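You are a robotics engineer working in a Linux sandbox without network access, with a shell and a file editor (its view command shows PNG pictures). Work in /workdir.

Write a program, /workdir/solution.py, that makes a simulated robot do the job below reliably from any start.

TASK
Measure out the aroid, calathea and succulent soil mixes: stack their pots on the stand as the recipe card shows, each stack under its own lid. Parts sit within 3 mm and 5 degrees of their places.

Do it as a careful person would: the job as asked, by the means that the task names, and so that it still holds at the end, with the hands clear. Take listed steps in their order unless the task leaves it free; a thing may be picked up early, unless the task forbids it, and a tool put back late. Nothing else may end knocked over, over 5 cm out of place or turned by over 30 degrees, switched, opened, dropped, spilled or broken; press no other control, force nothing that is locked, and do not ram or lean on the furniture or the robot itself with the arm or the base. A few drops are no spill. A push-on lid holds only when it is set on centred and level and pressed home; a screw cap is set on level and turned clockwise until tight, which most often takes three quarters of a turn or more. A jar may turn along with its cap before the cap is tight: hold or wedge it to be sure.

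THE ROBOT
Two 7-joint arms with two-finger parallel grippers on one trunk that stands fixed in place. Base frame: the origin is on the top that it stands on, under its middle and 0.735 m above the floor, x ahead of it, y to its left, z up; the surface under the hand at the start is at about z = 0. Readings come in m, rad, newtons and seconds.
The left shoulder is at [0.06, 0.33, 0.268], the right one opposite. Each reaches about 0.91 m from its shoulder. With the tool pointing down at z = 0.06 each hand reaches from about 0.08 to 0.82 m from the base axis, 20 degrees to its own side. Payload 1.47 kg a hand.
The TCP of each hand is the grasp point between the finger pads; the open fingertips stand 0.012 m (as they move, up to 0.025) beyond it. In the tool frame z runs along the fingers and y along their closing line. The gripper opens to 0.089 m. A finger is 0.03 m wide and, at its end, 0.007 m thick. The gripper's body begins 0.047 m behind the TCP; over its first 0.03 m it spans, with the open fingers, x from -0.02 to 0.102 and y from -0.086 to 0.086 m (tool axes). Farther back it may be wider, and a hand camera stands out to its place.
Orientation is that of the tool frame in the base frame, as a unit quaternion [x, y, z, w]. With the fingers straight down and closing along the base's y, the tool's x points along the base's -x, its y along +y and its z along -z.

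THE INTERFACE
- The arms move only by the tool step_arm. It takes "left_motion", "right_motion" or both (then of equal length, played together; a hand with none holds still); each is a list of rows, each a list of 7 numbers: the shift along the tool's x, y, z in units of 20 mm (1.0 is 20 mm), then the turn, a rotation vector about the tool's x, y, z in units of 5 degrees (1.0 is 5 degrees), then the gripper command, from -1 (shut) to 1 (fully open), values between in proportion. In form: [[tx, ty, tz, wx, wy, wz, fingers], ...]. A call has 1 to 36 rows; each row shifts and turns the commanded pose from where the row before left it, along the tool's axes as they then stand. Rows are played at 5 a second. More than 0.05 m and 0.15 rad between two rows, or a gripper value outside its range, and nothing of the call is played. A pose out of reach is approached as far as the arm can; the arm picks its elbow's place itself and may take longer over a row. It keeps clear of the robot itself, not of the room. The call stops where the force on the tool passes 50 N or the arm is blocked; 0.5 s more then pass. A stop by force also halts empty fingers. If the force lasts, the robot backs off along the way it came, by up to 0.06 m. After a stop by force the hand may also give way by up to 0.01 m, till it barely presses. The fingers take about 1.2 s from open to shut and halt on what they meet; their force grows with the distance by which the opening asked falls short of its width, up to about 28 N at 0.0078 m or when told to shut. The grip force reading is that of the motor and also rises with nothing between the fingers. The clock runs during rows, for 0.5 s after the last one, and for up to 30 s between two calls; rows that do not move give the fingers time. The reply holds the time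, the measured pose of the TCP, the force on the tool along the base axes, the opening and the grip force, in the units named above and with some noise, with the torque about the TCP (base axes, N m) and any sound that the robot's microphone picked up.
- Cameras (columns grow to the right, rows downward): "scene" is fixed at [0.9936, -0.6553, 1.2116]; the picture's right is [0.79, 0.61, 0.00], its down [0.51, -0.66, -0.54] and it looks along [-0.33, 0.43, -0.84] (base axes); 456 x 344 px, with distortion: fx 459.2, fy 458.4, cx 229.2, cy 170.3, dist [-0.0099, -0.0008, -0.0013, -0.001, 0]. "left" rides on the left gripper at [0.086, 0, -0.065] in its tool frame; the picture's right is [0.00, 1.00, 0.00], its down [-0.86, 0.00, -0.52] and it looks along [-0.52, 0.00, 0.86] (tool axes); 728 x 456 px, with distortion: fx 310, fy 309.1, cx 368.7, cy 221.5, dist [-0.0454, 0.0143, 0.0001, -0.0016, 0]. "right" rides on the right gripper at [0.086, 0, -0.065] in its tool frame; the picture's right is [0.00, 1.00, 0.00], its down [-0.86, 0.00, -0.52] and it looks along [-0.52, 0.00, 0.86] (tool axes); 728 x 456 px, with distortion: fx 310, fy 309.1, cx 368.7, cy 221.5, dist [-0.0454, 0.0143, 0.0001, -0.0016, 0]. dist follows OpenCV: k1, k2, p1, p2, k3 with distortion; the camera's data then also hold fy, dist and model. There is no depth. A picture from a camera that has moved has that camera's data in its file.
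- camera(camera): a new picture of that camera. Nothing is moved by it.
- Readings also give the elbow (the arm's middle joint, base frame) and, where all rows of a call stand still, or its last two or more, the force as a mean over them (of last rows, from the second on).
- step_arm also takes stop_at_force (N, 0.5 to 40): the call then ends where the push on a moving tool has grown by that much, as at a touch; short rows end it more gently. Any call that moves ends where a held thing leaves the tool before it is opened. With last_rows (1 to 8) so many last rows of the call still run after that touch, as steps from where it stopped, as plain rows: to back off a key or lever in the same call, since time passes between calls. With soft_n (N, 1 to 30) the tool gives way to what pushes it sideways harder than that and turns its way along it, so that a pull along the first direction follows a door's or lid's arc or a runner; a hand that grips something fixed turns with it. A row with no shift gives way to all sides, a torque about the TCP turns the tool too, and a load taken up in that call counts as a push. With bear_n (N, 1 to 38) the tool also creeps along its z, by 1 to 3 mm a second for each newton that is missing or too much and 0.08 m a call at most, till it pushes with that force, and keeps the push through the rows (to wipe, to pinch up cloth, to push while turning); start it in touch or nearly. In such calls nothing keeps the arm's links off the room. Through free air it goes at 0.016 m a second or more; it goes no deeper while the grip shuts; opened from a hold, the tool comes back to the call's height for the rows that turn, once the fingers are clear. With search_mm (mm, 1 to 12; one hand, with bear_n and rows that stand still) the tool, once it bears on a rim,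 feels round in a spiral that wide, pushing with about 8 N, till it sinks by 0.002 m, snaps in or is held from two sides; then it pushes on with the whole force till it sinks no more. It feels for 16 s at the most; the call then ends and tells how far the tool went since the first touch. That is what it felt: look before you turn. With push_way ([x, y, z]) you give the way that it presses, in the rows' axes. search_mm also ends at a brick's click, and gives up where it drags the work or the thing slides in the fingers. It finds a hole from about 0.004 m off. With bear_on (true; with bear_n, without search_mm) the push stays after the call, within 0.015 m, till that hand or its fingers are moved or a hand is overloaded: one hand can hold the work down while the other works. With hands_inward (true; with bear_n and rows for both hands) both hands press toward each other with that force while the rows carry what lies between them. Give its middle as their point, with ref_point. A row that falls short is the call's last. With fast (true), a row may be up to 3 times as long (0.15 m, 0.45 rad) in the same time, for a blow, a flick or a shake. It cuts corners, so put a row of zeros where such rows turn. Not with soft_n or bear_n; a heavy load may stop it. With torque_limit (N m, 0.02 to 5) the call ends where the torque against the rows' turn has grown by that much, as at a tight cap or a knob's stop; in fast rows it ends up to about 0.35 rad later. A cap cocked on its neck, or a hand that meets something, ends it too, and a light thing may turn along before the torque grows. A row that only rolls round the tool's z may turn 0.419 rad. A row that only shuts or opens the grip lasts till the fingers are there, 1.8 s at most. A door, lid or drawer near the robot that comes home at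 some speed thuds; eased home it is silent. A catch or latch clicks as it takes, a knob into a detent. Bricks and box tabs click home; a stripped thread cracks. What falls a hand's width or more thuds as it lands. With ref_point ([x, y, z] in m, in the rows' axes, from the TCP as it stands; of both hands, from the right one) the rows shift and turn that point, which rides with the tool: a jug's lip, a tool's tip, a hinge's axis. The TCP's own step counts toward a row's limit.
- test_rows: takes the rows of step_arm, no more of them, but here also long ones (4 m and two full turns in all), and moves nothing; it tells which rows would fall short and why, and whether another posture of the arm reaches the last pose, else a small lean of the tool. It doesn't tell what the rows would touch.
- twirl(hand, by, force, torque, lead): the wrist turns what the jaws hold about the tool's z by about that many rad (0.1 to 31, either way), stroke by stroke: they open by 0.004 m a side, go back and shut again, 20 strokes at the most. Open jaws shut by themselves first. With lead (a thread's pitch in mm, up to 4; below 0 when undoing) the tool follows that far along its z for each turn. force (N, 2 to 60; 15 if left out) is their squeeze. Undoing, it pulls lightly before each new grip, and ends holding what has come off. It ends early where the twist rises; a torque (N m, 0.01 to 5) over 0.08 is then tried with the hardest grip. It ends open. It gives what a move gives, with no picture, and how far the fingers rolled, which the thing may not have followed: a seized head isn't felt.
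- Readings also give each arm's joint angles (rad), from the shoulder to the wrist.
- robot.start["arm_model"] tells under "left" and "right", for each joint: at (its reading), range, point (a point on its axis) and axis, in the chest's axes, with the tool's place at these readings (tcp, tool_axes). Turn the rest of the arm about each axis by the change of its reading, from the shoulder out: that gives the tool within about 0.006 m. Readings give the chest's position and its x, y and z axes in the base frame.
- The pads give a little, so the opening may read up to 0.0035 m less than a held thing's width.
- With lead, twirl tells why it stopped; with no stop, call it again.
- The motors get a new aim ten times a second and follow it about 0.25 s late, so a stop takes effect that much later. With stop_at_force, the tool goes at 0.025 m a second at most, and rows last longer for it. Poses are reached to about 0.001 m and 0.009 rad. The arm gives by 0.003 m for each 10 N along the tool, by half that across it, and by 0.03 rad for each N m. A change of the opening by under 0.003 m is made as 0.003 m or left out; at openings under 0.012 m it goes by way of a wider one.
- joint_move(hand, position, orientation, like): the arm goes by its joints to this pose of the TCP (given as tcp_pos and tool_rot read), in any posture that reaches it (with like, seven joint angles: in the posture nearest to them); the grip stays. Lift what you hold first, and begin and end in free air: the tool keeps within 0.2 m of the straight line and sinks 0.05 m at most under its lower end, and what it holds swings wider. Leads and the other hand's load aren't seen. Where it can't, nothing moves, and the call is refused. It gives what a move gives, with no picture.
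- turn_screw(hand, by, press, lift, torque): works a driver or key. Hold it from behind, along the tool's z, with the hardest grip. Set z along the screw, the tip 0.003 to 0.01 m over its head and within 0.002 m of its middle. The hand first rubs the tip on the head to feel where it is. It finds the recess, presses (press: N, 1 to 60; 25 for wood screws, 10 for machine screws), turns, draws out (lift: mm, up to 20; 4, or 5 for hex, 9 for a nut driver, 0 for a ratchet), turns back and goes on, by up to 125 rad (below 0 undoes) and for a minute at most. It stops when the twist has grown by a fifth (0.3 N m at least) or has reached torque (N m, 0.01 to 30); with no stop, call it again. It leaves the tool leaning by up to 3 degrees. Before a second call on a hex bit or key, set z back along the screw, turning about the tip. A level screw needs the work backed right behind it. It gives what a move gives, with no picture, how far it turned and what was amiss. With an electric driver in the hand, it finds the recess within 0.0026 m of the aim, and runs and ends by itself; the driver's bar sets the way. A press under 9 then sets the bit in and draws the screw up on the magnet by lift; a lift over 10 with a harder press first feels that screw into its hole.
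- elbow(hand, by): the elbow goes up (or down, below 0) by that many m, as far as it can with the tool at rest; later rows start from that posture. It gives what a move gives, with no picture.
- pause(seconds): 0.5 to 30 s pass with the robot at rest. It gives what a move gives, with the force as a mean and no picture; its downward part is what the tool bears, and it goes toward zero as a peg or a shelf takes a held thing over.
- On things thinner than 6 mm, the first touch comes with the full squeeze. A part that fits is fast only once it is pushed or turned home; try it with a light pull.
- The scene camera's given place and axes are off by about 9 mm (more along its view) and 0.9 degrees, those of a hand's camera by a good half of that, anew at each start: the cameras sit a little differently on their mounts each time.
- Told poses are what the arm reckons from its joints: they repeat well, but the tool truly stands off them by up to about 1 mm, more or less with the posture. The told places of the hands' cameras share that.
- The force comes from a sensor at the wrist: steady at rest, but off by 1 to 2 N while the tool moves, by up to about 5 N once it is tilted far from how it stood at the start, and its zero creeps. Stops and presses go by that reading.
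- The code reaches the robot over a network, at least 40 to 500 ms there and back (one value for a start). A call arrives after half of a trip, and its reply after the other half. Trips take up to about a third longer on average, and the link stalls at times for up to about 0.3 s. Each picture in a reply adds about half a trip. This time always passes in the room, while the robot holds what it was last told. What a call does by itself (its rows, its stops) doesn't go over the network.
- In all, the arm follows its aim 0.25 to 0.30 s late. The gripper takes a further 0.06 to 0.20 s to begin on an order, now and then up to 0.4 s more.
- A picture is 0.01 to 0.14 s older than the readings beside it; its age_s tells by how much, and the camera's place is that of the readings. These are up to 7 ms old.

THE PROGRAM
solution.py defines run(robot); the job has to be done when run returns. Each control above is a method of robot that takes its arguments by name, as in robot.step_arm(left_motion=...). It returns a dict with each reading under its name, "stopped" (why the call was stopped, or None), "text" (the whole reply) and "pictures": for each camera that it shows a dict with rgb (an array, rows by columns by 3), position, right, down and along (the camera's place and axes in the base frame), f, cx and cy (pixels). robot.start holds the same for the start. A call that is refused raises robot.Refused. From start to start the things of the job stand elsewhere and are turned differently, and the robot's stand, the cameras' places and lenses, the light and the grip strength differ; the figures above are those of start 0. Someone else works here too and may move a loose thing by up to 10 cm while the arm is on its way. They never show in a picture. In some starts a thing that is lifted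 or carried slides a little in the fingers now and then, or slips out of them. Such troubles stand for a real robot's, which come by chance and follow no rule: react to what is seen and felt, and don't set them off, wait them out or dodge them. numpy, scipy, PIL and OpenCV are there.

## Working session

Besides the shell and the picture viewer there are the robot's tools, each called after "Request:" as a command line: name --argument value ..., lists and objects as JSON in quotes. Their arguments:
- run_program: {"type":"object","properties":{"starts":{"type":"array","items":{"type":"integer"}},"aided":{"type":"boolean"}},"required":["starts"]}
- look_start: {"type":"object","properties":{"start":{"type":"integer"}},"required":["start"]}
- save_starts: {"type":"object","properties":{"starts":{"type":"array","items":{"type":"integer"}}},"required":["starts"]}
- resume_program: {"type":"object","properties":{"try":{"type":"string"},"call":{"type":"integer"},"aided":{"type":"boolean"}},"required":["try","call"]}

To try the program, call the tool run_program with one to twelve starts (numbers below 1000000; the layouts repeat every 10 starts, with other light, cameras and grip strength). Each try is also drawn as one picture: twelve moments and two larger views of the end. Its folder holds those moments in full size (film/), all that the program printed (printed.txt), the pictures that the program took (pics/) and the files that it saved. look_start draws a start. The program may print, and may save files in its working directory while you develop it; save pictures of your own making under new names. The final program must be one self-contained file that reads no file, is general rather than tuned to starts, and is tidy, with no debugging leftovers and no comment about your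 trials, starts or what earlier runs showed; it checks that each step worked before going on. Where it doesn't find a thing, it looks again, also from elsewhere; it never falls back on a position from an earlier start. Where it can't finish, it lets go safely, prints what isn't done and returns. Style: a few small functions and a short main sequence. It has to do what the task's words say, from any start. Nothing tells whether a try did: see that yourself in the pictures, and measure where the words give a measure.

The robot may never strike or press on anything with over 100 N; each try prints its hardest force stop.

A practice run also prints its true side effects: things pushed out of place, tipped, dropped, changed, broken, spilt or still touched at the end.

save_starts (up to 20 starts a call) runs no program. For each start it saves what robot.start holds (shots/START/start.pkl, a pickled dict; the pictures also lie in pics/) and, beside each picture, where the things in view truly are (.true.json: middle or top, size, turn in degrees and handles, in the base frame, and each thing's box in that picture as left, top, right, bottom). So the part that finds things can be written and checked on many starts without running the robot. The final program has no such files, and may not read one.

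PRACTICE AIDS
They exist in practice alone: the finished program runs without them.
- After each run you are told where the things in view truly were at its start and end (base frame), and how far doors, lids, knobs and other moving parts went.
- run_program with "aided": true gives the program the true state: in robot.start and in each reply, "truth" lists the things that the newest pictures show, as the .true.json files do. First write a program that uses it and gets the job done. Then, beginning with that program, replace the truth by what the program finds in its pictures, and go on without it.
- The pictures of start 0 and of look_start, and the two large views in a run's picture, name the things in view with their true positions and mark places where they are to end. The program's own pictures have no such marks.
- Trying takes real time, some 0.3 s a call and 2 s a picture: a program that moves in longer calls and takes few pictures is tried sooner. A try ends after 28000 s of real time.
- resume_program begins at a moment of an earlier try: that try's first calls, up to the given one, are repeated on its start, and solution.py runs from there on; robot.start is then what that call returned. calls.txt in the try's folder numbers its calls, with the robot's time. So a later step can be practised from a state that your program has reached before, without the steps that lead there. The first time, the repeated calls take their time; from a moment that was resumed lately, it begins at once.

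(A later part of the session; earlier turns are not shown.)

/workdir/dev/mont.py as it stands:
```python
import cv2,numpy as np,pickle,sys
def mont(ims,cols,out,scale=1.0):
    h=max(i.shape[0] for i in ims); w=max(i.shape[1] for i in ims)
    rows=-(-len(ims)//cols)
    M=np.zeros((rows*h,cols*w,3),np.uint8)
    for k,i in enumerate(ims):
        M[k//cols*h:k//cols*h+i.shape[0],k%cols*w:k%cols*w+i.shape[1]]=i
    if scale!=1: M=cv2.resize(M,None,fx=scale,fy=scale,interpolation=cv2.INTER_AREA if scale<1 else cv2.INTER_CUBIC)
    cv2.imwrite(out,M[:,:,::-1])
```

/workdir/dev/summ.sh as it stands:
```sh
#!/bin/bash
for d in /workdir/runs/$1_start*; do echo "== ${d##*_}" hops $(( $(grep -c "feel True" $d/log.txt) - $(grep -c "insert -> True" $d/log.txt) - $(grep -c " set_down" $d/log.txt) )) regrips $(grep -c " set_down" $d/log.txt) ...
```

```bash
cd /workdir; dev/summ.sh 019 | cut -c1-150; ls runs/019_start100; cat dev/ends.py; grep -h "check_stack -> " runs/019_*/log.txt | sed 's/.*n=\(.\) .*off \[\(.*\)\]/\1 \2/' | awk '{d=sqrt($2*$2+$3*$3); s[$1]+=d; c[$1]++; if(d>m[$1])m[$1]=d} END{for(k in c) printf "level %s n %d mean %.2f max %.2f\n",k,c[k],s[k]/c[k],m[k]}' | sort
```

```text
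== start100 hops 3 regrips 1 'left': 10, -159, -5, -42, 42), 'right': 24, -149, -4, -49, 46) cpu 139
== start101 hops 0 regrips 0 'left': 12, -145, -4, -43, 44), 'right': 23, -148, -5, -46, 43) cpu 98
== start102 hops 8 regrips 1 'left': 9, -153, -5, -43, 41), 'right': 20, -163, -5, -46, 45) cpu 171
 164   283 SETBACK in pick the coir was no longer in its place pic 52
== start103 hops 4 regrips 0 'left': 14, -156, -5, -46, 44), 'right': 17, -150, -5, -47, 45) cpu 188
 172   313 SETBACK in pick the bark was no longer in its place pic 57
 244   473 SETBACK in carry stopped in row 18 (left hand): the held thing left the tool; the commanded pose is now the measured on
 585  1075 SETBACK in carry stopped in row 13 (right hand): the held thing left the tool; the commanded pose is now the measured o
     at [510.4 214.6 90.3] 0.0371
     at 509.1 -119.7 89.9] 0.0203
== start104 hops 3 regrips 1 'left': 18, -157, -6, -47, 43), 'right': 15, -148, -5, -43, 43) cpu 172
 141   276 SETBACK in pick the coir was no longer in its place pic 49
== start105 hops 0 regrips 1 'left': 10, -153, -3, -42, 42), 'right': 22, -159, -4, -52, 43) cpu 93
== start106 hops 3 regrips 1 'left': 13, -144, -5, -48, 46), 'right': 8, -140, -5, -45, 43) cpu 142
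 196   401 SETBACK in carry stopped in row 8 (right hand): the held thing left the tool; the commanded pose is now the measured on
     at -165.8 90. ] 0.0228
== start107 hops 13 regrips 1 'left': -11, -138, -2, -42, 42), 'right': 23, -165, -5, -51, 46) cpu 118
== start108 hops 7 regrips 0 'left': 13, -148, -5, -42, 44), 'right': 23, -146, -2, -42, 44) cpu 100
== start109 hops 11 regrips 1 'left': 4, -175, -6, -45, 46), 'right': 8, -146, -5, -49, 43) cpu 254
 344   551 SETBACK in carry stopped in row 5 (right hand): the held thing left the tool; the commanded pose is now the measured on
 395   670 SETBACK in carry stopped in row 10 (right hand): the held thing left the tool; the commanded pose is now the measured o
     at 512.1 -142.2 89.8] 0.0168
     at [511.4 93.3 90.8] 0.0272
== start114 hops 3 regrips 2 'left': 16, -156, -5, -47, 43), 'right': 15, -148, -5, -46, 43) cpu 152
 379   634 SETBACK in carry stopped in row 9 (right hand): the held thing left the tool; the commanded pose is now the measured on
     at 510. -134.4 88.8] 0.0269
== start116 hops 3 regrips 0 'left': 12, -134, -5, -47, 46), 'right': 5, -136, -5, -42, 43) cpu 102
 174   360 SETBACK in pick the coir was no longer in its place pic 56
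calls.txt
film
film.png
log.txt
pics
printed.txt
shots.pkl
solution.py
import sys,glob,cv2; sys.path.insert(0,'/workdir/dev')
from mont import mont
ims=[cv2.imread(sorted(glob.glob(d+'/film/*.png'))[-1])[:,:,::-1] for d in sorted(glob.glob(f'/workdir/runs/{sys.argv[1]}_start*'))]
print(ims[0].shape)
mont([cv2.resize(i[60:260,60:300],None,fx=1.5,fy=1.5,interpolation=cv2.INTER_CUBIC) for i in ims],5,'/workdir/v/a.png',1)
level 1 n 36 mean 0.56 max 1.61
level 2 n 36 mean 0.78 max 1.86
level 3 n 36 mean 0.93 max 2.26
level 4 n 36 mean 0.99 max 1.98
level 5 n 36 mean 1.05 max 2.53
level 6 n 24 mean 1.15 max 2.47
```

```bash
cd /workdir && diff -r src keep/src_019 && echo same && cat dev/build.sh && dev/build.sh final && wc -l solution.py && cat solution.py | sed -n 1,420p
```

```text
same
#!/bin/bash
cd /workdir
if [ "$1" = final ]; then cat src/[a-y]_*.py > solution.py; else cat src/[a-z]_*.py > solution.py; fi
python3 -m py_compile solution.py && wc -l solution.py
1051 solution.py
1051 solution.py
"""Stacks the soil pots on the stand as the recipe card shows, each stack under its lid."""
from dataclasses import dataclass, replace
from functools import cached_property

import cv2
import numpy as np
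from scipy.optimize import least_squares, linear_sum_assignment
from scipy.spatial.transform import Rotation

MIXES = ("aroid", "calathea", "succulent")          # their rings and lids: green, purple, yellow
FILLS = ("coir", "bark", "perlite", "grit", "charcoal")
LEVEL, UP = np.eye(3)[:2], np.eye(3)[2]

RADIUS = 0.026          # of a pot or lid
POT_HEIGHT = 0.036
LID_HEIGHT = 0.020
FOOT = 0.006            # how deep a pot or lid sits in the one below
RING_RADIUS = 0.025
MAT_Z = 0.009
STAND_Z = MAT_Z + 0.024
RING_Z = STAND_Z + FOOT / 2
CAMERA_AT = np.array([0.086, 0.0, -0.065])          # tool frame
WIDE_OPEN, GRASP_OPENING, RELEASE_OPENING = 0.0888, 0.072, 0.068
GRASP_HEIGHT = 0.031    # of the TCP over a held thing's foot
FRONT_X = 0.51          # in front of the stand
CARRY_Z, CARRY_STRIDE = 0.09, 0.03
SHOULDER = np.array([0.06, 0.33])                   # of the left arm
REST = (0.46, 0.45, 0.3)
REST_JOINTS = [0.7, -0.34, -0.86, 2.05, -0.26, 1.33, -0.06]     # keeps the shoulder off the card
STEEP = 35              # degrees; a pot tilted by more has fallen over
SEEN = 0.21             # the least score of a fit with which a thing counts as seen from close by
ATTEMPTS = 12


def unit(v):
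    return v / np.linalg.norm(v, axis=-1, keepdims=True)


def circle(n):
    a = np.linspace(0, 2 * np.pi, n, endpoint=False)
    return np.stack([np.cos(a), np.sin(a), 0 * a], -1)


def lattice(*axes):
    return np.stack(np.meshgrid(*axes, indexing="ij"), -1)


def span(half, step):
    return np.arange(-round(half / step), round(half / step) + 1) * step


def patch(middle, half_x, half_y, step):
    """A level grid of points around middle."""
    return lattice(span(half_x, step), span(half_y, step), [0.0])[:, :, 0] + middle


def apart(a, b):
    """The level distance between points."""
    return np.linalg.norm(a[..., :2] - b[..., :2], axis=-1)


class Setback(Exception):
    """A step did not work out."""

# ---------------------------------------------------------------- pictures

class View:
    """A hand camera's picture, with the camera's place corrected by its mount error."""

    def __init__(self, picture, tcp, tool, opening, mount):
        self.picture, self.tcp, self.tool, self.opening = picture, tcp, tool, opening
        self.rgb = picture["rgb"].astype(np.float32)
        axes = np.array([picture["right"], picture["down"], picture["along"]]).T
        self.told_axes = Rotation.from_matrix(axes).as_matrix()
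        self.remount(mount)

    def remount(self, mount):
        self.place = self.picture["position"] + self.told_axes @ mount[:3]
        self.axes = self.told_axes @ Rotation.from_rotvec(mount[3:]).as_matrix()
        return self

    def pixels(self, points):
        local = (points - self.place) @ self.axes
        depth = np.maximum(local[..., 2], 1e-3)
        x, y = local[..., 0] / depth, local[..., 1] / depth
        k1, k2, p1, p2, k3 = self.picture["dist"]
        r = np.minimum(x * x + y * y, 3.0)
        scale = 1 + r * (k1 + r * (k2 + r * k3))
        u = x * scale + 2 * p1 * x * y + p2 * (r + 2 * x * x)
        v = y * scale + 2 * p2 * x * y + p1 * (r + 2 * y * y)
        p = self.picture
        return np.stack([p["f"] * u + p["cx"], p["fy"] * v + p["cy"]], -1)

    def sample(self, image, points):
        """The image's values where the points show; zero outside the picture."""
        return read(image, self.pixels(points))

    def follows(self, curves, detail):
        """For each curve: the sum of the edge strength along it, and how many of its pieces show."""
        uv = self.pixels(curves)
        middles, (du, dv) = (uv[:, 1:] + uv[:, :-1]) / 2, np.moveaxis(unit(np.diff(uv, axis=1) + 1e-9), -1, 0)
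        edge = read(self.edges[detail], middles)
        along = edge[..., 0] * (du * du - dv * dv) + edge[..., 1] * 2 * du * dv
        return np.array([along, read(self.clear, middles)]).sum(2)

    @cached_property
    def clear(self):
        """1 where the open gripper does not hide the room."""
        mask = np.ones(self.rgb.shape[:2], np.float32)
        if self.opening < 2 * RADIUS + 0.004:
            return mask
        inner, tip = self.opening / 2 - 0.001, tip_length(self.opening) + 0.002
        for side in (-1, 1):
            for corners in ([(inner, tip), (inner + 0.01, tip), (inner, tip - 0.05), (inner + 0.02, tip - 0.045)],
                            [(inner, tip - 0.045), (inner + 0.022, tip - 0.04), (inner + 0.045, -0.06), (0.02, -0.055)],
                            [(0, -0.044), (0.055, -0.044), (0, -0.06), (0.055, -0.06)]):
                box = np.array([(x, side * y, z) for x in (-0.017, 0.017) for y, z in corners])
                hull = cv2.convexHull(self.pixels(self.tcp + box @ self.tool.T).astype(np.int32))
                cv2.fillConvexPoly(mask, hull, 0)
        return mask

    @cached_property
    def edges(self):
        """The edge field, from coarse to fine."""
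        field = edge_field(self.rgb) * self.clear[..., None]
        return [cv2.GaussianBlur(field, (0, 0), blur) for blur in (2.5, 1.2)] + [field]


def read(image, uv):
    values = cv2.remap(image, uv.astype(np.float32).reshape(-1, uv.shape[-2], 2), None, cv2.INTER_LINEAR)
    return values.reshape(uv.shape[:-1] + image.shape[2:])


def edge_field(rgb):
    """Edge strength (0 to 1) times the cosine and sine of twice the edge's direction."""
    light = np.log(cv2.GaussianBlur(rgb, (0, 0), 0.8) + 15)
    dx, dy = (cv2.Sobel(light, cv2.CV_32F, *order, scale=1 / 8) for order in ((1, 0), (0, 1)))
    xx, yy, xy = ((a * b).sum(2) for a, b in ((dx, dx), (dy, dy), (dx, dy)))
    return np.dstack([yy - xx, -2 * xy]) / np.sqrt((xx + yy + 0.03 ** 2) * (xx + yy + 0.2 ** 2))[..., None]


def tip_length(opening):
    """How far the fingertips stand beyond the TCP."""
    return np.sqrt(0.055 ** 2 - (opening / 2 - 0.009) ** 2) - 0.029


def tint(rgb, mix):
    """How much a colour leans toward that of a mix's ring."""
    r, g, b = np.moveaxis(rgb + 8, -1, 0)
    yellow = np.maximum((np.minimum(r, g) - b) / (abs(np.maximum(r, g) - b) + 15), 0.3)
    return ((g - r) / (g + r), (b - g) / (b + g), yellow)[mix]


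# ---------------------------------------------------------------- the stand

def find_ring(view, mix, near, reach):
    """The middle of a mix's ring, taken to lie level with near, or None."""
    grid = patch(near, reach + 0.034, reach + 0.034, 0.001)
    radii = np.linalg.norm(patch(0, 0.034, 0.034, 0.001), axis=2)
    pattern = np.exp(-((radii - RING_RADIUS) / 0.0025) ** 2).astype(np.float32)
    match = cv2.matchTemplate(tint(view.sample(view.rgb, grid), mix), pattern, cv2.TM_CCOEFF,
                              mask=(radii < 0.034).astype(np.float32))
    i, j = np.unravel_index(match.argmax(), match.shape)
    middle, rays, steps = grid[i + 34, j + 34], circle(72), RING_RADIUS + span(0.0076, 0.0002)
    for _ in range(2):
        values = tint(view.sample(view.rgb, middle + rays[:, None] * steps[:, None]), mix)
        low, high = np.median(values[:, [0, 1, -2, -1]]), np.median(values.max(1))
        weights = np.clip((values - low) / (high - low + 1e-6) * 2.5 - 0.75, 0, 1)
        found = weights @ steps / (weights.sum(1) + 1e-9)
        fit = least_squares(lambda q: q[0] + rays[:, :2] @ q[1:] - found, [RING_RADIUS, 0, 0],
                            loss="cauchy", f_scale=0.0002)
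        middle = middle + [fit.x[1], fit.x[2], 0]
    good = np.mean(abs(fit.fun) < 0.0006) > 0.75 and abs(fit.x[0] - RING_RADIUS) < 0.003 and high - low > 0.08
    return middle if good else None


def calibrate(views, rings):
    """The camera's mount error and the rings' middles that explain all the views."""
    mount = np.zeros(6)

    def unpack(q):
        return q[:6], np.c_[q[6:12].reshape(3, 2), [RING_Z, RING_Z, q[12]]]

    def misses(q):
        error, middles = unpack(q)
        return np.concatenate([view.remount(error).pixels(middles[mix]) - uv for view, mix, uv in seen]
                              + [error[:3] * 20, error[3:] * 20])

    for reach in (0.035, 0.02, 0.008):
        found = [(view, mix, find_ring(view.remount(mount), mix, rings[mix], reach))
                 for view in views for mix in range(3)]
        seen = [(view, mix, view.pixels(middle)) for view, mix, middle in found if middle is not None]
        if len(seen) < 6:
            raise Setback("the rings were seen too seldom")
        fit = least_squares(misses, np.r_[mount, rings[:, :2].ravel(), rings[2, 2]],
                            loss="soft_l1", f_scale=0.5, x_scale=0.001)
        mount, rings = unpack(fit.x)
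    if len(seen) < 1.5 * len(views) or np.median(abs(fit.fun)) > 0.8:
        raise Setback("the pictures of the rings did not agree")
    for view in views:
        view.remount(mount)
    return mount, rings


# ---------------------------------------------------------------- pots and lids

# Visible arcs: radius, depth under the top, and from and to which angle off the camera's side.
POT_EDGES = [(0.026, 0.0012, 0, 360), (0.026, 0.0087, -72, 72), (0.026, 0.0085, 108, 252)]
LID_EDGES = [(0.0263, 0.0017, 0, 360), (0.0265, 0.0142, -60, 60)]
LYING_EDGES = [(0.026, 0.001, -88, 88), (0.026, 0.0088, -80, 80), (0.0203, 0.036, -80, 80)]
UPTURNED_EDGES = [(0.0203, 0.0345, 0, 360), (0.026, 0.0, -72, 72)]


@dataclass(eq=False)
class Thing:
    """A pot or lid: the middle of its top, and its axis from foot to top."""
    lid: bool
    top: np.ndarray
    axis: np.ndarray
    score: float = 0.0
    name: str = "part"

    @property
    def height(self):
        return LID_HEIGHT if self.lid else POT_HEIGHT

    @property
    def foot(self):
        return self.top - self.axis * self.height

    @property
    def middle(self):
        return self.top - self.axis * self.height / 2

    @property
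    def tilt(self):
        return np.degrees(np.arccos(np.clip(self.axis[2], -1, 1)))

    @property
    def lying(self):
        return abs(self.axis[2]) < 0.5

    @property
    def upturned(self):
        return self.axis[2] <= -0.5

    @property
    def on_mat(self):
        """Whether it stands on the mat, rather than lying there or standing on something else."""
        return self.tilt < STEEP and self.foot[2] < MAT_Z + 0.014

    @property
    def heights(self):
        """Of its lowest and its highest point."""
        half = abs(self.axis[2]) * self.height / 2 + np.linalg.norm(self.axis[:2]) * RADIUS
        return self.middle[2] - half, self.middle[2] + half

    @property
    def edges(self):
        return LID_EDGES if self.lid else LYING_EDGES if self.lying else UPTURNED_EDGES if self.upturned else POT_EDGES


def moved(thing, turn, shift):
    return replace(thing, top=turn @ thing.top + shift, axis=turn @ thing.axis)


def outline(view, thing, tops, axes):
    """Curves of the edges that a pot (its label's two borders) or a lid shows, for each pose."""
    side = unit(np.cross(axes, view.place - tops + 1e-7))
    frame = np.stack([np.cross(side, axes), side, axes], 1)
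    curves = []
    for radius, depth, start, end in thing.edges:
        a = np.radians(np.arange(start, end + 1, 4))
        curves.append(tops[:, None] + np.c_[radius * np.cos(a), radius * np.sin(a), 0 * a - depth] @ frame)
    return curves


def agreement(views, thing, tops, axes, detail):
    """How well the pictures' edges follow the outline, for each pose."""
    along, shown = sum(view.follows(curve, detail) for view in views for curve in outline(view, thing, tops, axes))
    return along / np.maximum(shown, 100)


def fit(views, thing, shifts, turns=(), reach=None):
    """The best pose near thing's, shifted only along shifts and turned only about turns.

    With reach (a number of 1 mm steps for each shift and turn) that whole range is searched first."""
    ways = np.array([np.r_[s, 0, 0, 0] for s in shifts] + [np.r_[0, 0, 0, t / RADIUS] for t in turns])
    near, top, axis = [[0, -1, 1]] * len(ways), thing.top, thing.axis
    stages = [([span(r, 1) for r in reach], 0, 0.001, 1)] if reach else []
    for steps, detail, size, rounds in stages + [(near, 1, 0.001, 8), (near, 2, 0.0004, 8), (near, 2, 0.00015, 8)]:
        moves = lattice(*steps).reshape(-1, len(ways)) @ ways * size
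        for _ in range(rounds):
            tops, axes = top + moves[:, :3], unit(axis + np.cross(moves[:, 3:], axis))
            scores = agreement(views, thing, tops, axes, detail)
            top, axis = tops[scores.argmax()], axes[scores.argmax()]
            if scores.argmax() == 0:
                break
    return replace(thing, top=top, axis=axis, score=scores.max())


def fit_free(views, thing):
    return fit(views, thing, np.eye(3), [UP] if thing.lying else LEVEL)


def fit_resting(views, thing):
    """The pose of a thing near this one that stands on the mat, or leans on something."""
    guess = replace(thing, top=np.r_[thing.top[:2], MAT_Z + thing.height], axis=UP)
    upright = fit(views, guess, 1.5 * LEVEL, reach=(7, 7))
    tilted = [replace(guess, top=upright.top - 0.003 * UP, axis=unit(UP + 0.35 * way)) for way in circle(8)]
    leaning = [fit(views, start, 1.5 * LEVEL, reach=(4, 4)) for start in tilted]
    if thing.tilt > 5:
        leaning.append(fit(views, thing, LEVEL))
    best = fit_free(views, max(leaning, key=lambda t: t.score))
    return best if best.tilt > 8 and best.score > (1.0 if thing.tilt > 5 else 1.25) * upright.score else upright


def fit_fallen(views, place, floor):
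    """The pose of a thing near place that lies on its side, or stands at any height, even upside down."""
    x, y, _ = place
    axes = np.r_[circle(12), unit(circle(12) + 0.85 * UP)]      # on its side, or on the edge of its foot
    lying = [Thing(False, [x, y, floor + RADIUS] + axis * POT_HEIGHT / 2, axis) for axis in axes]
    standing = [Thing(lid, np.array([x, y, z]), axis)
                for lid, z, axis in ((True, 0.052, UP), (False, 0.052, UP), (False, 0.022, -UP))]
    fits = [fit(views, guess, 3 * LEVEL, [4 * UP], reach=(6, 6, 1)) for guess in lying]
    fits += [fit(views, guess, 3 * np.eye(3), reach=(5, 5, 10)) for guess in standing]
    return max((fit_free(views, guess) for guess in fits), key=lambda t: t.score)


def round_places(views, grid, threshold):
    """The points of a level 1.5 mm grid around which the pictures show a pot-sized circle, best first."""
    x, y, _ = np.moveaxis(patch(0, 0.033, 0.033, 0.0015), -1, 0)
    angle, ring = np.arctan2(y, x), np.exp(-((np.hypot(x, y) - RADIUS + 0.0005) / 0.002) ** 2)
    seen = [cv2.erode(view.sample(view.clear, grid), np.ones((5, 5))) for view in views]
    field = sum(edge_field(view.sample(view.rgb, grid)) * mask[..., None] for view, mask in zip(views, seen))
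    votes = []
    for sector in (0, np.pi / 3, 2 * np.pi / 3):
        weight = ring * np.cos(angle - sector) ** 8
        weight /= weight.sum()
        along = (cv2.filter2D(field[..., 0], -1, weight * np.cos(2 * angle))
                 - cv2.filter2D(field[..., 1], -1, weight * np.sin(2 * angle)))
        votes.append(along / np.maximum(cv2.filter2D(sum(seen), -1, weight), 1))
    votes = np.min(votes, 0)
    peaks = (votes == cv2.dilate(votes, np.ones((25, 25)))) & (votes > threshold)
    return grid[peaks][np.argsort(-votes[peaks])]


# How the middle of a top differs from the mat, in logarithms: brightness, red over green,
# green over blue, and the spread of brightness; each with its usual scatter.
LOOKS = {"coir": ((-0.74, 0.26, -0.04, 0.11), (0.2, 0.05, 0.03, 0.06)),
         "bark": ((-0.61, 0.35, 0.14, 0.34), (0.2, 0.06, 0.04, 0.1)),
         "perlite": ((0.16, 0.01, -0.11, 0.17), (0.2, 0.03, 0.025, 0.06)),
         "grit": ((-0.03, 0.06, 0.0, 0.36), (0.2, 0.03, 0.025, 0.1)),
         "charcoal": ((-0.9, 0.02, -0.13, 0.19), (0.2, 0.03, 0.03, 0.08)),
         "aroid": ((-0.4, -0.56, 0.34, 0.7), (0.25, 0.17, 0.15, 0.3)),
         "calathea": ((0.0, 0.34, -0.59, 0.34), (0.2, 0.12, 0.15, 0.2)),
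         "succulent": ((-0.05, 0.22, 1.05, 0.17), (0.25, 0.08, 0.2, 0.15))}


def unlikeness(views, middle):
    """For each name in LOOKS, how unlike it the top at middle looks in the views with least glare."""
    disc = (middle + circle(24)[:, None] * np.linspace(0.003, 0.014, 12)[:, None]).reshape(-1, 3)
    mat = patch(np.array([0.5, 0.03, MAT_Z]), 0.13, 0.36, 0.005)
    looks = []
    for view in views:
        if view.sample(view.clear, disc).min() > 0.99 and unit(view.place - middle)[2] > 0.6:
            light = np.log(view.sample(view.rgb, disc) + 5)
            ground = np.median(view.sample(view.rgb, mat)[view.sample(view.clear, mat) > 0.99], 0)
            r, g, b = np.median(light, 0) - np.log(ground + 5)
            looks.append([(r + g + b) / 3, r - g, g - b, np.ptp(np.percentile(light.mean(1), [15, 85]))])
    darker = np.array(sorted(looks)[:(len(looks) + 1) // 2] or [[9] * 4])
    return {name: np.log(1 + (((darker - mean) / scatter) ** 2).sum(1) / 4).mean()
            for name, (mean, scatter) in LOOKS.items()}


# ---------------------------------------------------------------- the recipe card

CARD_HALF_WIDTH, CARD_LENGTH, CARD_LEAN = 0.212, 0.304, np.radians(30)
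CARD_COLUMNS, CARD_ROW = (-0.132, 0.0, 0.132), 0.0393
PRINT = {"coir": (0.52, 0.33, 0.27), "bark": (1.0, 0.63, 0.25), "perlite": (1.03, 1.05, 1.08),
         "grit": (0.63, 0.66, 0.7), "charcoal": (0.23, 0.23, 0.24), "aroid": (0.33, 0.6, 0.4),
         "calathea": (0.59, 0.39, 0.73), "succulent": (0.98, 0.85, 0.27)}       # as parts of the paper's colour


def on_card(poses, across, up):
    """Points of the card's face, for poses (x, y, yaw) of the middle of its lower edge."""
    x, y, yaw = np.moveaxis(poses[..., None], -2, 0)
    back = up * np.sin(CARD_LEAN)
    return np.stack(np.broadcast_arrays(x - across * np.sin(yaw) - back * np.cos(yaw),
                                        y + across * np.cos(yaw) - back * np.sin(yaw), up * np.cos(CARD_LEAN)), -1)


def find_card(view):
    """The pose at which the card's border and its columns' borders fit the picture best."""
    t = np.linspace(0, 1, 13)
    lines = [(CARD_HALF_WIDTH * (2 * t - 1), up) for up in (0.0, 0.011, CARD_LENGTH)]
    lines += [(side * CARD_HALF_WIDTH, CARD_LENGTH * t) for side in (-1, 1)]
    lines += [(column + side * 0.0595, 0.04 + 0.15 * t) for column in CARD_COLUMNS for side in (-1, 1)]
    pose = np.array([0.28, 0.0, 0.0])
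    coarse, fine = (0.005, 0.005, 0.03), (0.001, 0.001, 0.006)
    for detail, reach, step in ((0, (0.07, 0.16, 0.27), coarse), (1, coarse, fine)):
        poses = pose + lattice(*map(span, reach, step)).reshape(-1, 3)
        scores = np.concatenate([sum(view.follows(on_card(part, *line), detail)[0] for line in lines)
                                 for part in np.array_split(poses, 4)])
        pose = poses[scores.argmax()]
    return pose


def read_card(view, pose):
    """Each mix's fillings from the bottom up, or None if a column makes no sense."""
    def colours(across, up, half_width, half_height):
        spot = patch(np.array([across, up, 0]), half_width, half_height, 0.001).reshape(-1, 3)
        return view.sample(view.rgb, on_card(pose, spot[:, 0], spot[:, 1]))

    def ink(across, up):
        """The print colour that covers most of a strip."""
        paper = np.mean([np.percentile(colours(across + side, up, 0.003, 0.008), 75, 0) for side in (-0.067, 0.067)], 0)
        shades = colours(across, up, 0.056, 0.008) / paper
        shares = {name: np.mean(np.linalg.norm(shades - PRINT[name], axis=1) < 0.19) for name in PRINT}
        return max(shares, key=shares.get) if max(shares.values()) > 0.2 else None
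```

```bash
cd /workdir && sleep 2; sed -n 420,760p solution.py
```

```text
        return max(shares, key=shares.get) if max(shares.values()) > 0.2 else None

    recipe = {}
    for column in CARD_COLUMNS:
        fills = []
        for up in 0.0365 + CARD_ROW * np.arange(6):
            lid = ink(column, up + 0.011)
            if lid in MIXES and set(fills) <= set(FILLS):
                recipe[lid] = fills
                break
            fills.append(ink(column, up + 0.027))
    return [recipe[mix] for mix in MIXES] if len(recipe) == len(MIXES) else None


# ---------------------------------------------------------------- the arms
# A pose is (x, y, z, yaw, pitch) in m and degrees, fingers down. At yaw 180 the camera is
# on the far side of the hand and looks back toward the robot; positive pitch raises it.

def tool_axes(poses):
    return Rotation.from_euler("ZY", poses[..., 3:] + [0, 180], degrees=True).as_matrix()


def lifted(pose, by):
    return pose + [0, 0, by, 0, 0]


def at_least(pose, height):
    return lifted(pose, max(height - pose[2], 0))


def line(start, goal, stride=0.04):
    """Poses from start (left out) to goal, no more than one row apart."""
    rows = max(np.linalg.norm(goal[:3] - start[:3]) / stride, np.linalg.norm(goal[3:] - start[3:]) / 7.5, 1)
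    return np.linspace(start, goal, int(np.ceil(rows)) + 1)[1:]


class Arm:
    def __init__(self, robot, hand):
        self.robot, self.hand, self.side = robot, hand, 1 if hand == "left" else -1
        self.width = WIDE_OPEN          # the opening asked for
        self.mount = np.zeros(6)        # the camera's mount error
        self.rings = None               # the stand's rings as this arm sees them
        self.held = None                # what it holds, in the tool frame
        self.seen = None                # the same, as the camera last saw it
        self.errand = None              # the mix and part that it took over the stand and has not accounted for
        self.note(robot.start)

    def note(self, reply):
        self.tcp, self.turn, self.joints, self.opening = (
            np.array(reply[f"{self.hand}_{key}"]) for key in ("tcp_pos", "tool_rot", "joint angles", "opening"))
        self.tool = Rotation.from_quat(self.turn).as_matrix()
        yaw = self.side * np.degrees(np.arctan2(-self.tool[0, 1], self.tool[1, 1]))
        self.pose = np.r_[self.tcp, self.side * ((yaw + 30) % 360 - 30), np.degrees(np.arcsin(self.tool[2, 0]))]

    def mirrored(self, x, y, z, yaw=180, pitch=0):
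        """A pose given for the left arm, for this arm."""
        return np.array([x, self.side * y, z, self.side * yaw, pitch])

    def play(self, poses, **options):
        """Runs through the poses; tells why it stopped early, if it did."""
        turns = Rotation.from_matrix([self.tool, *tool_axes(poses)])
        shifts = turns[:-1].inv().apply(np.diff([self.tcp, *poses[:, :3]], axis=0))
        rows = np.c_[shifts / 0.02, (turns[:-1].inv() * turns[1:]).as_rotvec(degrees=True) / 5,
                     np.full(len(poses), 2 * self.width / WIDE_OPEN - 1)]
        for first in range(0, len(rows), 36):
            reply = self.robot.step_arm(**{f"{self.hand}_motion": rows[first:first + 36].tolist()}, **options)
            self.note(reply)
            if reply["stopped"]:
                return reply["stopped"]
        return None

    def move(self, *goals, stride=0.04):
        """Goes through free air, resting a moment at each goal."""
        legs = [np.r_[line(start, goal, stride), [goal]] for start, goal in zip((self.pose, *goals), goals)]
        stopped = self.play(np.concatenate(legs))
        if stopped or np.linalg.norm(self.tcp - goals[-1][:3]) > 0.015:
            raise Setback(stopped or "a place was out of reach")

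    def settle(self, goal, within=0.0004):
        for _ in range(4):
            self.move(goal)
            if apart(self.tcp, goal) < within:
                break

    def feel(self, goal, stride, force):
        """Goes toward goal until it touches something; tells whether it did."""
        return self.play(line(self.pose, goal, stride), stop_at_force=force) is not None

    def fingers(self, width):
        self.width = width
        self.play(np.tile(self.pose, (6, 1)))

    def grips(self):
        """Whether the shut fingers have a pot or lid between them."""
        self.play(np.tile(self.pose, (3, 1)))
        return abs(self.opening - 2 * RADIUS) < 0.004

    def rest(self):
        """Goes by its joints to the rest posture, from which rows let the elbow wander."""
        pose = self.mirrored(*REST)
        turn = Rotation.from_matrix(tool_axes(pose)).as_quat()
        try:
            self.note(self.robot.joint_move(hand=self.hand, position=pose[:3].tolist(), orientation=turn.tolist(),
                                            like=REST_JOINTS))
        except self.robot.Refused as refusal:
            raise Setback(f"the {self.hand} arm could not take its rest posture") from refusal

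    def reaches(self, points):
        return abs(apart(points, self.mirrored(*SHOULDER, 0)) - 0.48) < 0.19

    def look(self):
        picture = self.robot.camera(camera=self.hand)["pictures"][self.hand]
        return View(picture, self.tcp, self.tool, self.opening, self.mount)

    def in_room(self, thing):
        return moved(thing, self.tool, self.tcp)

    def in_hand(self, thing):
        return moved(thing, self.tool.T, -self.tool.T @ self.tcp)

    def slant(self):
        """The pitch that brings the held thing nearest to upright.

        Let go at that pitch, one that was lying rights itself, and one that was upside down comes to lie."""
        return np.clip(90 - np.degrees(np.arctan2(-self.held.axis[2], self.held.axis[0])), -25, 55)

    def pose_for(self, foot):
        """The pose that stands the held thing with its foot there."""
        pose = self.mirrored(0, 0, 0, 120 if self.slant() > STEEP else 180, self.slant())
        return np.r_[foot - tool_axes(pose) @ self.held.foot, pose[3:]]

    def outline(self):
        """Points on the gripper and on what it holds, in the tool frame."""
        half = (RADIUS if self.held else self.width / 2)
        boxes = [((-0.015, 0.015), (half, half + 0.009), (0.024, -0.01)),          # finger
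                 ((-0.016, 0.016), (half, half + 0.018), (-0.018, -0.035)),
                 ((-0.02, 0.02), (half, half + 0.044), (-0.04, -0.08)),            # linkage
                 ((-0.032, 0.032), (0, 0.054), (-0.047, -0.16)),                   # body
                 ((0.04, 0.104), (0, 0.02), (-0.045, -0.11)),                      # camera
                 ((-0.059, -0.03), (0, 0.024), (-0.078, -0.15)),
                 ((-0.045, 0.045), (0, 0.045), (-0.2, -0.3))]                      # wrist
        points = np.concatenate([lattice(*(np.linspace(*ends, 3) for ends in box)).reshape(-1, 3) for box in boxes])
        points = np.r_[points, points * [1, -1, 1]]
        return np.r_[points, self.held.foot + RADIUS * np.cross(self.held.axis, circle(12))] if self.held else points


# ---------------------------------------------------------------- the table

class Table:
    """What is known to stand on the table."""

    def __init__(self):
        self.card = np.array([0.32, 0.0, 0.0])
        self.rings = np.zeros((0, 3))
        self.recipe = None
        self.stacks = [[] for _ in MIXES]
        self.loose = []

    def missing(self):
        """The parts still to place as (turn, mix, name): the pots level by level, then the lids."""
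        return sorted((level if name in FILLS else 10 + mix, mix, name) for mix in range(3)
                      for level, name in enumerate(self.recipe[mix] + [MIXES[mix]]) if level >= len(self.stacks[mix]))

    def describe_missing(self):
        if self.recipe is None:
            return "all three stacks"
        return ", ".join(f"the {MIXES[mix]} {'lid' if name in MIXES else name}" for _, mix, name in self.missing())

    def gaps(self, points, but=None):
        """How far each point is from the nearest thing."""
        x, y, yaw = self.card
        ahead, across, z = np.moveaxis((points - [x, y, 0]) @ Rotation.from_rotvec(yaw * UP).as_matrix(), -1, 0)
        gaps = [np.max([ahead * np.cos(CARD_LEAN) + z * np.sin(CARD_LEAN), abs(across) - CARD_HALF_WIDTH,
                        z - CARD_LENGTH * np.cos(CARD_LEAN)], 0), z - MAT_Z + 0.02]
        for ring in self.rings:
            beside = (abs(points[..., :2] - ring[:2] - [0.009, 0]) - [0.056, 0.064]).max(-1)
            gaps.append(np.maximum(beside, z - STAND_Z - FOOT))
        for thing in self.loose + sum(self.stacks, []):
            if thing is not but:
                beside = apart(points, thing.middle) - RADIUS - apart(thing.top, thing.middle)
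                gaps.append(np.maximum(beside, z - thing.heights[1]))
        return np.min(gaps, 0)

    def room(self, arm, poses, but=None):
        """For each pose, how far the gripper and its load stay from everything."""
        return self.gaps(poses[:, None, :3] + arm.outline() @ tool_axes(poses).transpose(0, 2, 1), but).min(1)

    def spots(self, arm, height):
        """Points over the mat, away from its edges, within the arm's reach."""
        spots = patch(np.r_[0.49, self.rings[1, 1], height], 0.12, 0.4, 0.02).reshape(-1, 3)
        return spots[arm.reaches(spots)]

    def seat(self, arm, mix):
        """Where the foot of the next part of a stack belongs, as this arm sees it."""
        stack = self.stacks[mix]
        off_ring = stack[-1].top - self.rings[mix] if stack else np.zeros(3)
        return np.r_[(arm.rings[mix] + off_ring / 2)[:2], STAND_Z + len(stack) * (POT_HEIGHT - FOOT)]


def travel(arm, table, goal, stride=0.04):
    """Goes up, across and down to goal, by the lowest way that is clear."""
    front = np.r_[max(FRONT_X + 0.01, arm.tcp[0]), arm.pose[1:]]
    for height in np.arange(CARRY_Z, 0.32, 0.01):
        for way in [[arm.pose, goal]] + [[arm.pose, front, goal]] * int(arm.reaches(front)):
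            way = [at_least(pose, height) for pose in way]
            if min(table.room(arm, line(a, b, 0.015)).min() for a, b in zip(way, way[1:])) > 0.014:
                return arm.move(*way, goal, stride=stride)
    return arm.move(at_least(arm.pose, 0.32), at_least(goal, 0.32), goal, stride=stride)


def park(arm, table):
    """Rises above everything, toward the arm's own side, and takes the rest posture."""
    if abs(arm.joints - REST_JOINTS).max() > 0.05:
        travel(arm, table, at_least((2 * arm.pose + arm.mirrored(*REST)) / 3, REST[2]))
        arm.rest()


def look_from(arm, table, pose):
    travel(arm, table, pose)
    return arm.look()


def look_over(arm, table, point, yaw=180):
    """A picture of a point from nearly straight above, from as near as there is room."""
    pose = np.r_[point + 0.09 * UP, arm.side * yaw, 0]
    pose[:3] -= 0.05 * tool_axes(pose)[:, 0]
    pose[0] = max(pose[0], 0.34)        # nearer, the elbow swings back toward the wall
    poses = np.array([lifted(pose, by) for by in np.arange(0, 0.2, 0.01)])
    return look_from(arm, table, poses[np.argmax(table.room(arm, poses) > 0.016)])


SURVEY = [(0.5, 0.42, 0.27, 180, 15), (0.46, 0.42, 0.27, 260, 15), (0.47, 0.16, 0.27, 260, 15),
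          (0.5, 0.12, 0.27, 180, 15), (0.47, 0.08, 0.27, 90, 15), (0.48, 0.32, 0.27, 90, 15), (0.42, 0.3, 0.27, 180, 5)]


def overview(arm, table, attempt):
    """Pictures of the arm's side of the table, from other places at each attempt."""
    arm.width = WIDE_OPEN
    park(arm, table)
    aside = 0.03 * circle(5)[2 * attempt % 5] * (attempt > 0)
    return [look_from(arm, table, arm.mirrored(x + aside[0], y + aside[1], *rest)) for x, y, *rest in SURVEY]


def find_stand(arm, table, wide, attempt):
    """Finds the rings, and from them the error of the arm's camera."""
    first = look_from(arm, table, np.array([0.4 + 0.03 * (attempt % 3), 0.04, 0.27, arm.side * 180, 25]))
    rings = [find_ring(first, mix, np.array([0.42, 0.04, RING_Z]), 0.25) for mix in range(3)]
    if any(ring is None for ring in rings):
        raise Setback("the stand was not found")
    close = [look_over(arm, table, ring + 0.01 * UP) for ring in rings]
    turned = [look_over(arm, table, rings[1] + rise * UP, yaw) for rise, yaw in ((0.02, 260), (0.12, 225), (0.02, 90))]
    arm.mount, arm.rings = calibrate([first] + close + turned + wide, np.array(rings))
    table.rings = arm.rings


def find_recipe(arm, table):
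    """Reads the card until two readings agree."""
    readings = []
    for y in (0.06, 0.0, 0.1, 0.03, -0.03):
        view = look_from(arm, table, np.array([0.41, y, 0.325, arm.side * 180, -32]))
        pose = find_card(view)
        recipe = read_card(view, pose)
        if recipe and recipe in readings:
            table.card, table.recipe = pose, recipe
            return
        readings.append(recipe)
    raise Setback("the card could not be read")


def find_thing(table, views, place):
    """The pot or lid that the pictures show near place, or None."""
    views = [view for view in views if view.sample(view.clear, place[None]) > 0.5]
    if not views:
        return None
    unlike = unlikeness(views, place)
    lid = min(map(unlike.get, MIXES)) + 1.4 < min(map(unlike.get, FILLS))
    resting = fit_resting(views, Thing(lid, place, UP))
    if resting.score < 0.42 or resting.tilt:
        fallen = fit_fallen(views, place, STAND_Z if table.gaps(place) < 0 else MAT_Z)
        if not fallen.on_mat and fallen.score > max(0.28, (1.05 if resting.tilt else 1.25) * resting.score):
            return fallen
    return resting if resting.score > 0.18 and min(unlike.values()) < 2 else None


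def find_things(table, views):
    """The loose things in the pictures, the best seen first."""
    places = round_places(views, patch(np.array([0.45, 0.0, 0.036]), 0.21, 0.6, 0.0015), 0.095)
    found = [find_thing(table, views, place) for place in places if table.gaps(place + 0.01 * UP) > 0]
    things = []
    for thing in sorted(filter(None, found), key=lambda thing: -thing.score):
        new = all(apart(thing.middle, other.middle) > 0.04 for other in things)
        if new and table.gaps(np.array([thing.top, thing.middle])).max() > 0.008:
            things.append(thing)
    return things


def name_things(views, things, wanted):
    """Names the things after the wanted parts that they look like."""
    unlike = [unlikeness(views, thing.top - (not thing.lid) * 0.009 * thing.axis) for thing in things]
    costs = np.minimum([[costs[name] for name in wanted] for costs in unlike], 1.8).reshape(len(things), len(wanted))
    for row, column in zip(*linear_sum_assignment(costs)):
        if costs[row, column] < 1.8 and things[row].lid == (wanted[column] in MIXES):
            things[row].name = wanted[column]


# ---------------------------------------------------------------- picking and placing

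def grasp_pose(thing, yaw, pitch):
    """The pose that takes thing by its upper part, with the fingertips off the mat."""
    x, y, z = thing.middle + thing.axis * 0.004
    return np.array([x, y, max(z - 0.004 + GRASP_HEIGHT - thing.height / 2, MAT_Z + 0.028), yaw, pitch])


def best_grasp(arm, table, thing):
    """The grasp with most room, and that room; the hand slants only to get room or to turn the thing over.

    A leaning thing is taken across its lean; if that is steep, with its top toward the camera."""
    arm.width = GRASP_OPENING
    outward = np.degrees(np.arctan2(arm.side * thing.top[1] - SHOULDER[1], thing.top[0] - SHOULDER[0]))
    lean, yaws = arm.side * np.degrees(np.arctan2(thing.axis[1], thing.axis[0])), np.arange(60, 301, 15)
    if 5 < thing.tilt < 170:
        yaws = (lean + np.array([180] if thing.tilt > STEEP else [0, 180]) + 30) % 360 - 30
    yaws, pitches = lattice(yaws, [-15, -25] if thing.upturned else [0, -15, -25]).reshape(-1, 2).T
    poses = np.array([grasp_pose(thing, arm.side * yaw, pitch) for yaw, pitch in zip(yaws, pitches)])
    room = table.room(arm, poses, thing)
    merit = np.minimum(room, np.where(pitches, 0.002, 0.02)) + 2e-5 * (pitches - abs(yaws - 180))
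    best = np.argmax(merit - (abs(yaws - 180 - outward) > 115))
    return poses[best], room[best]


def refit(views, thing):
    """The thing's pose from close pictures; it has to be where it was."""
    found = (fit_resting if thing.on_mat else fit_free)(views, thing)
    if found.score < SEEN or apart(found.top, thing.top) > 0.012:
        raise Setback(f"the {thing.name} was no longer in its place")
    return found


def see_held(arm, near):
    """The held thing's pose in the tool frame, as the camera sees it now."""
    view, thing = arm.look(), arm.in_room(near)
```

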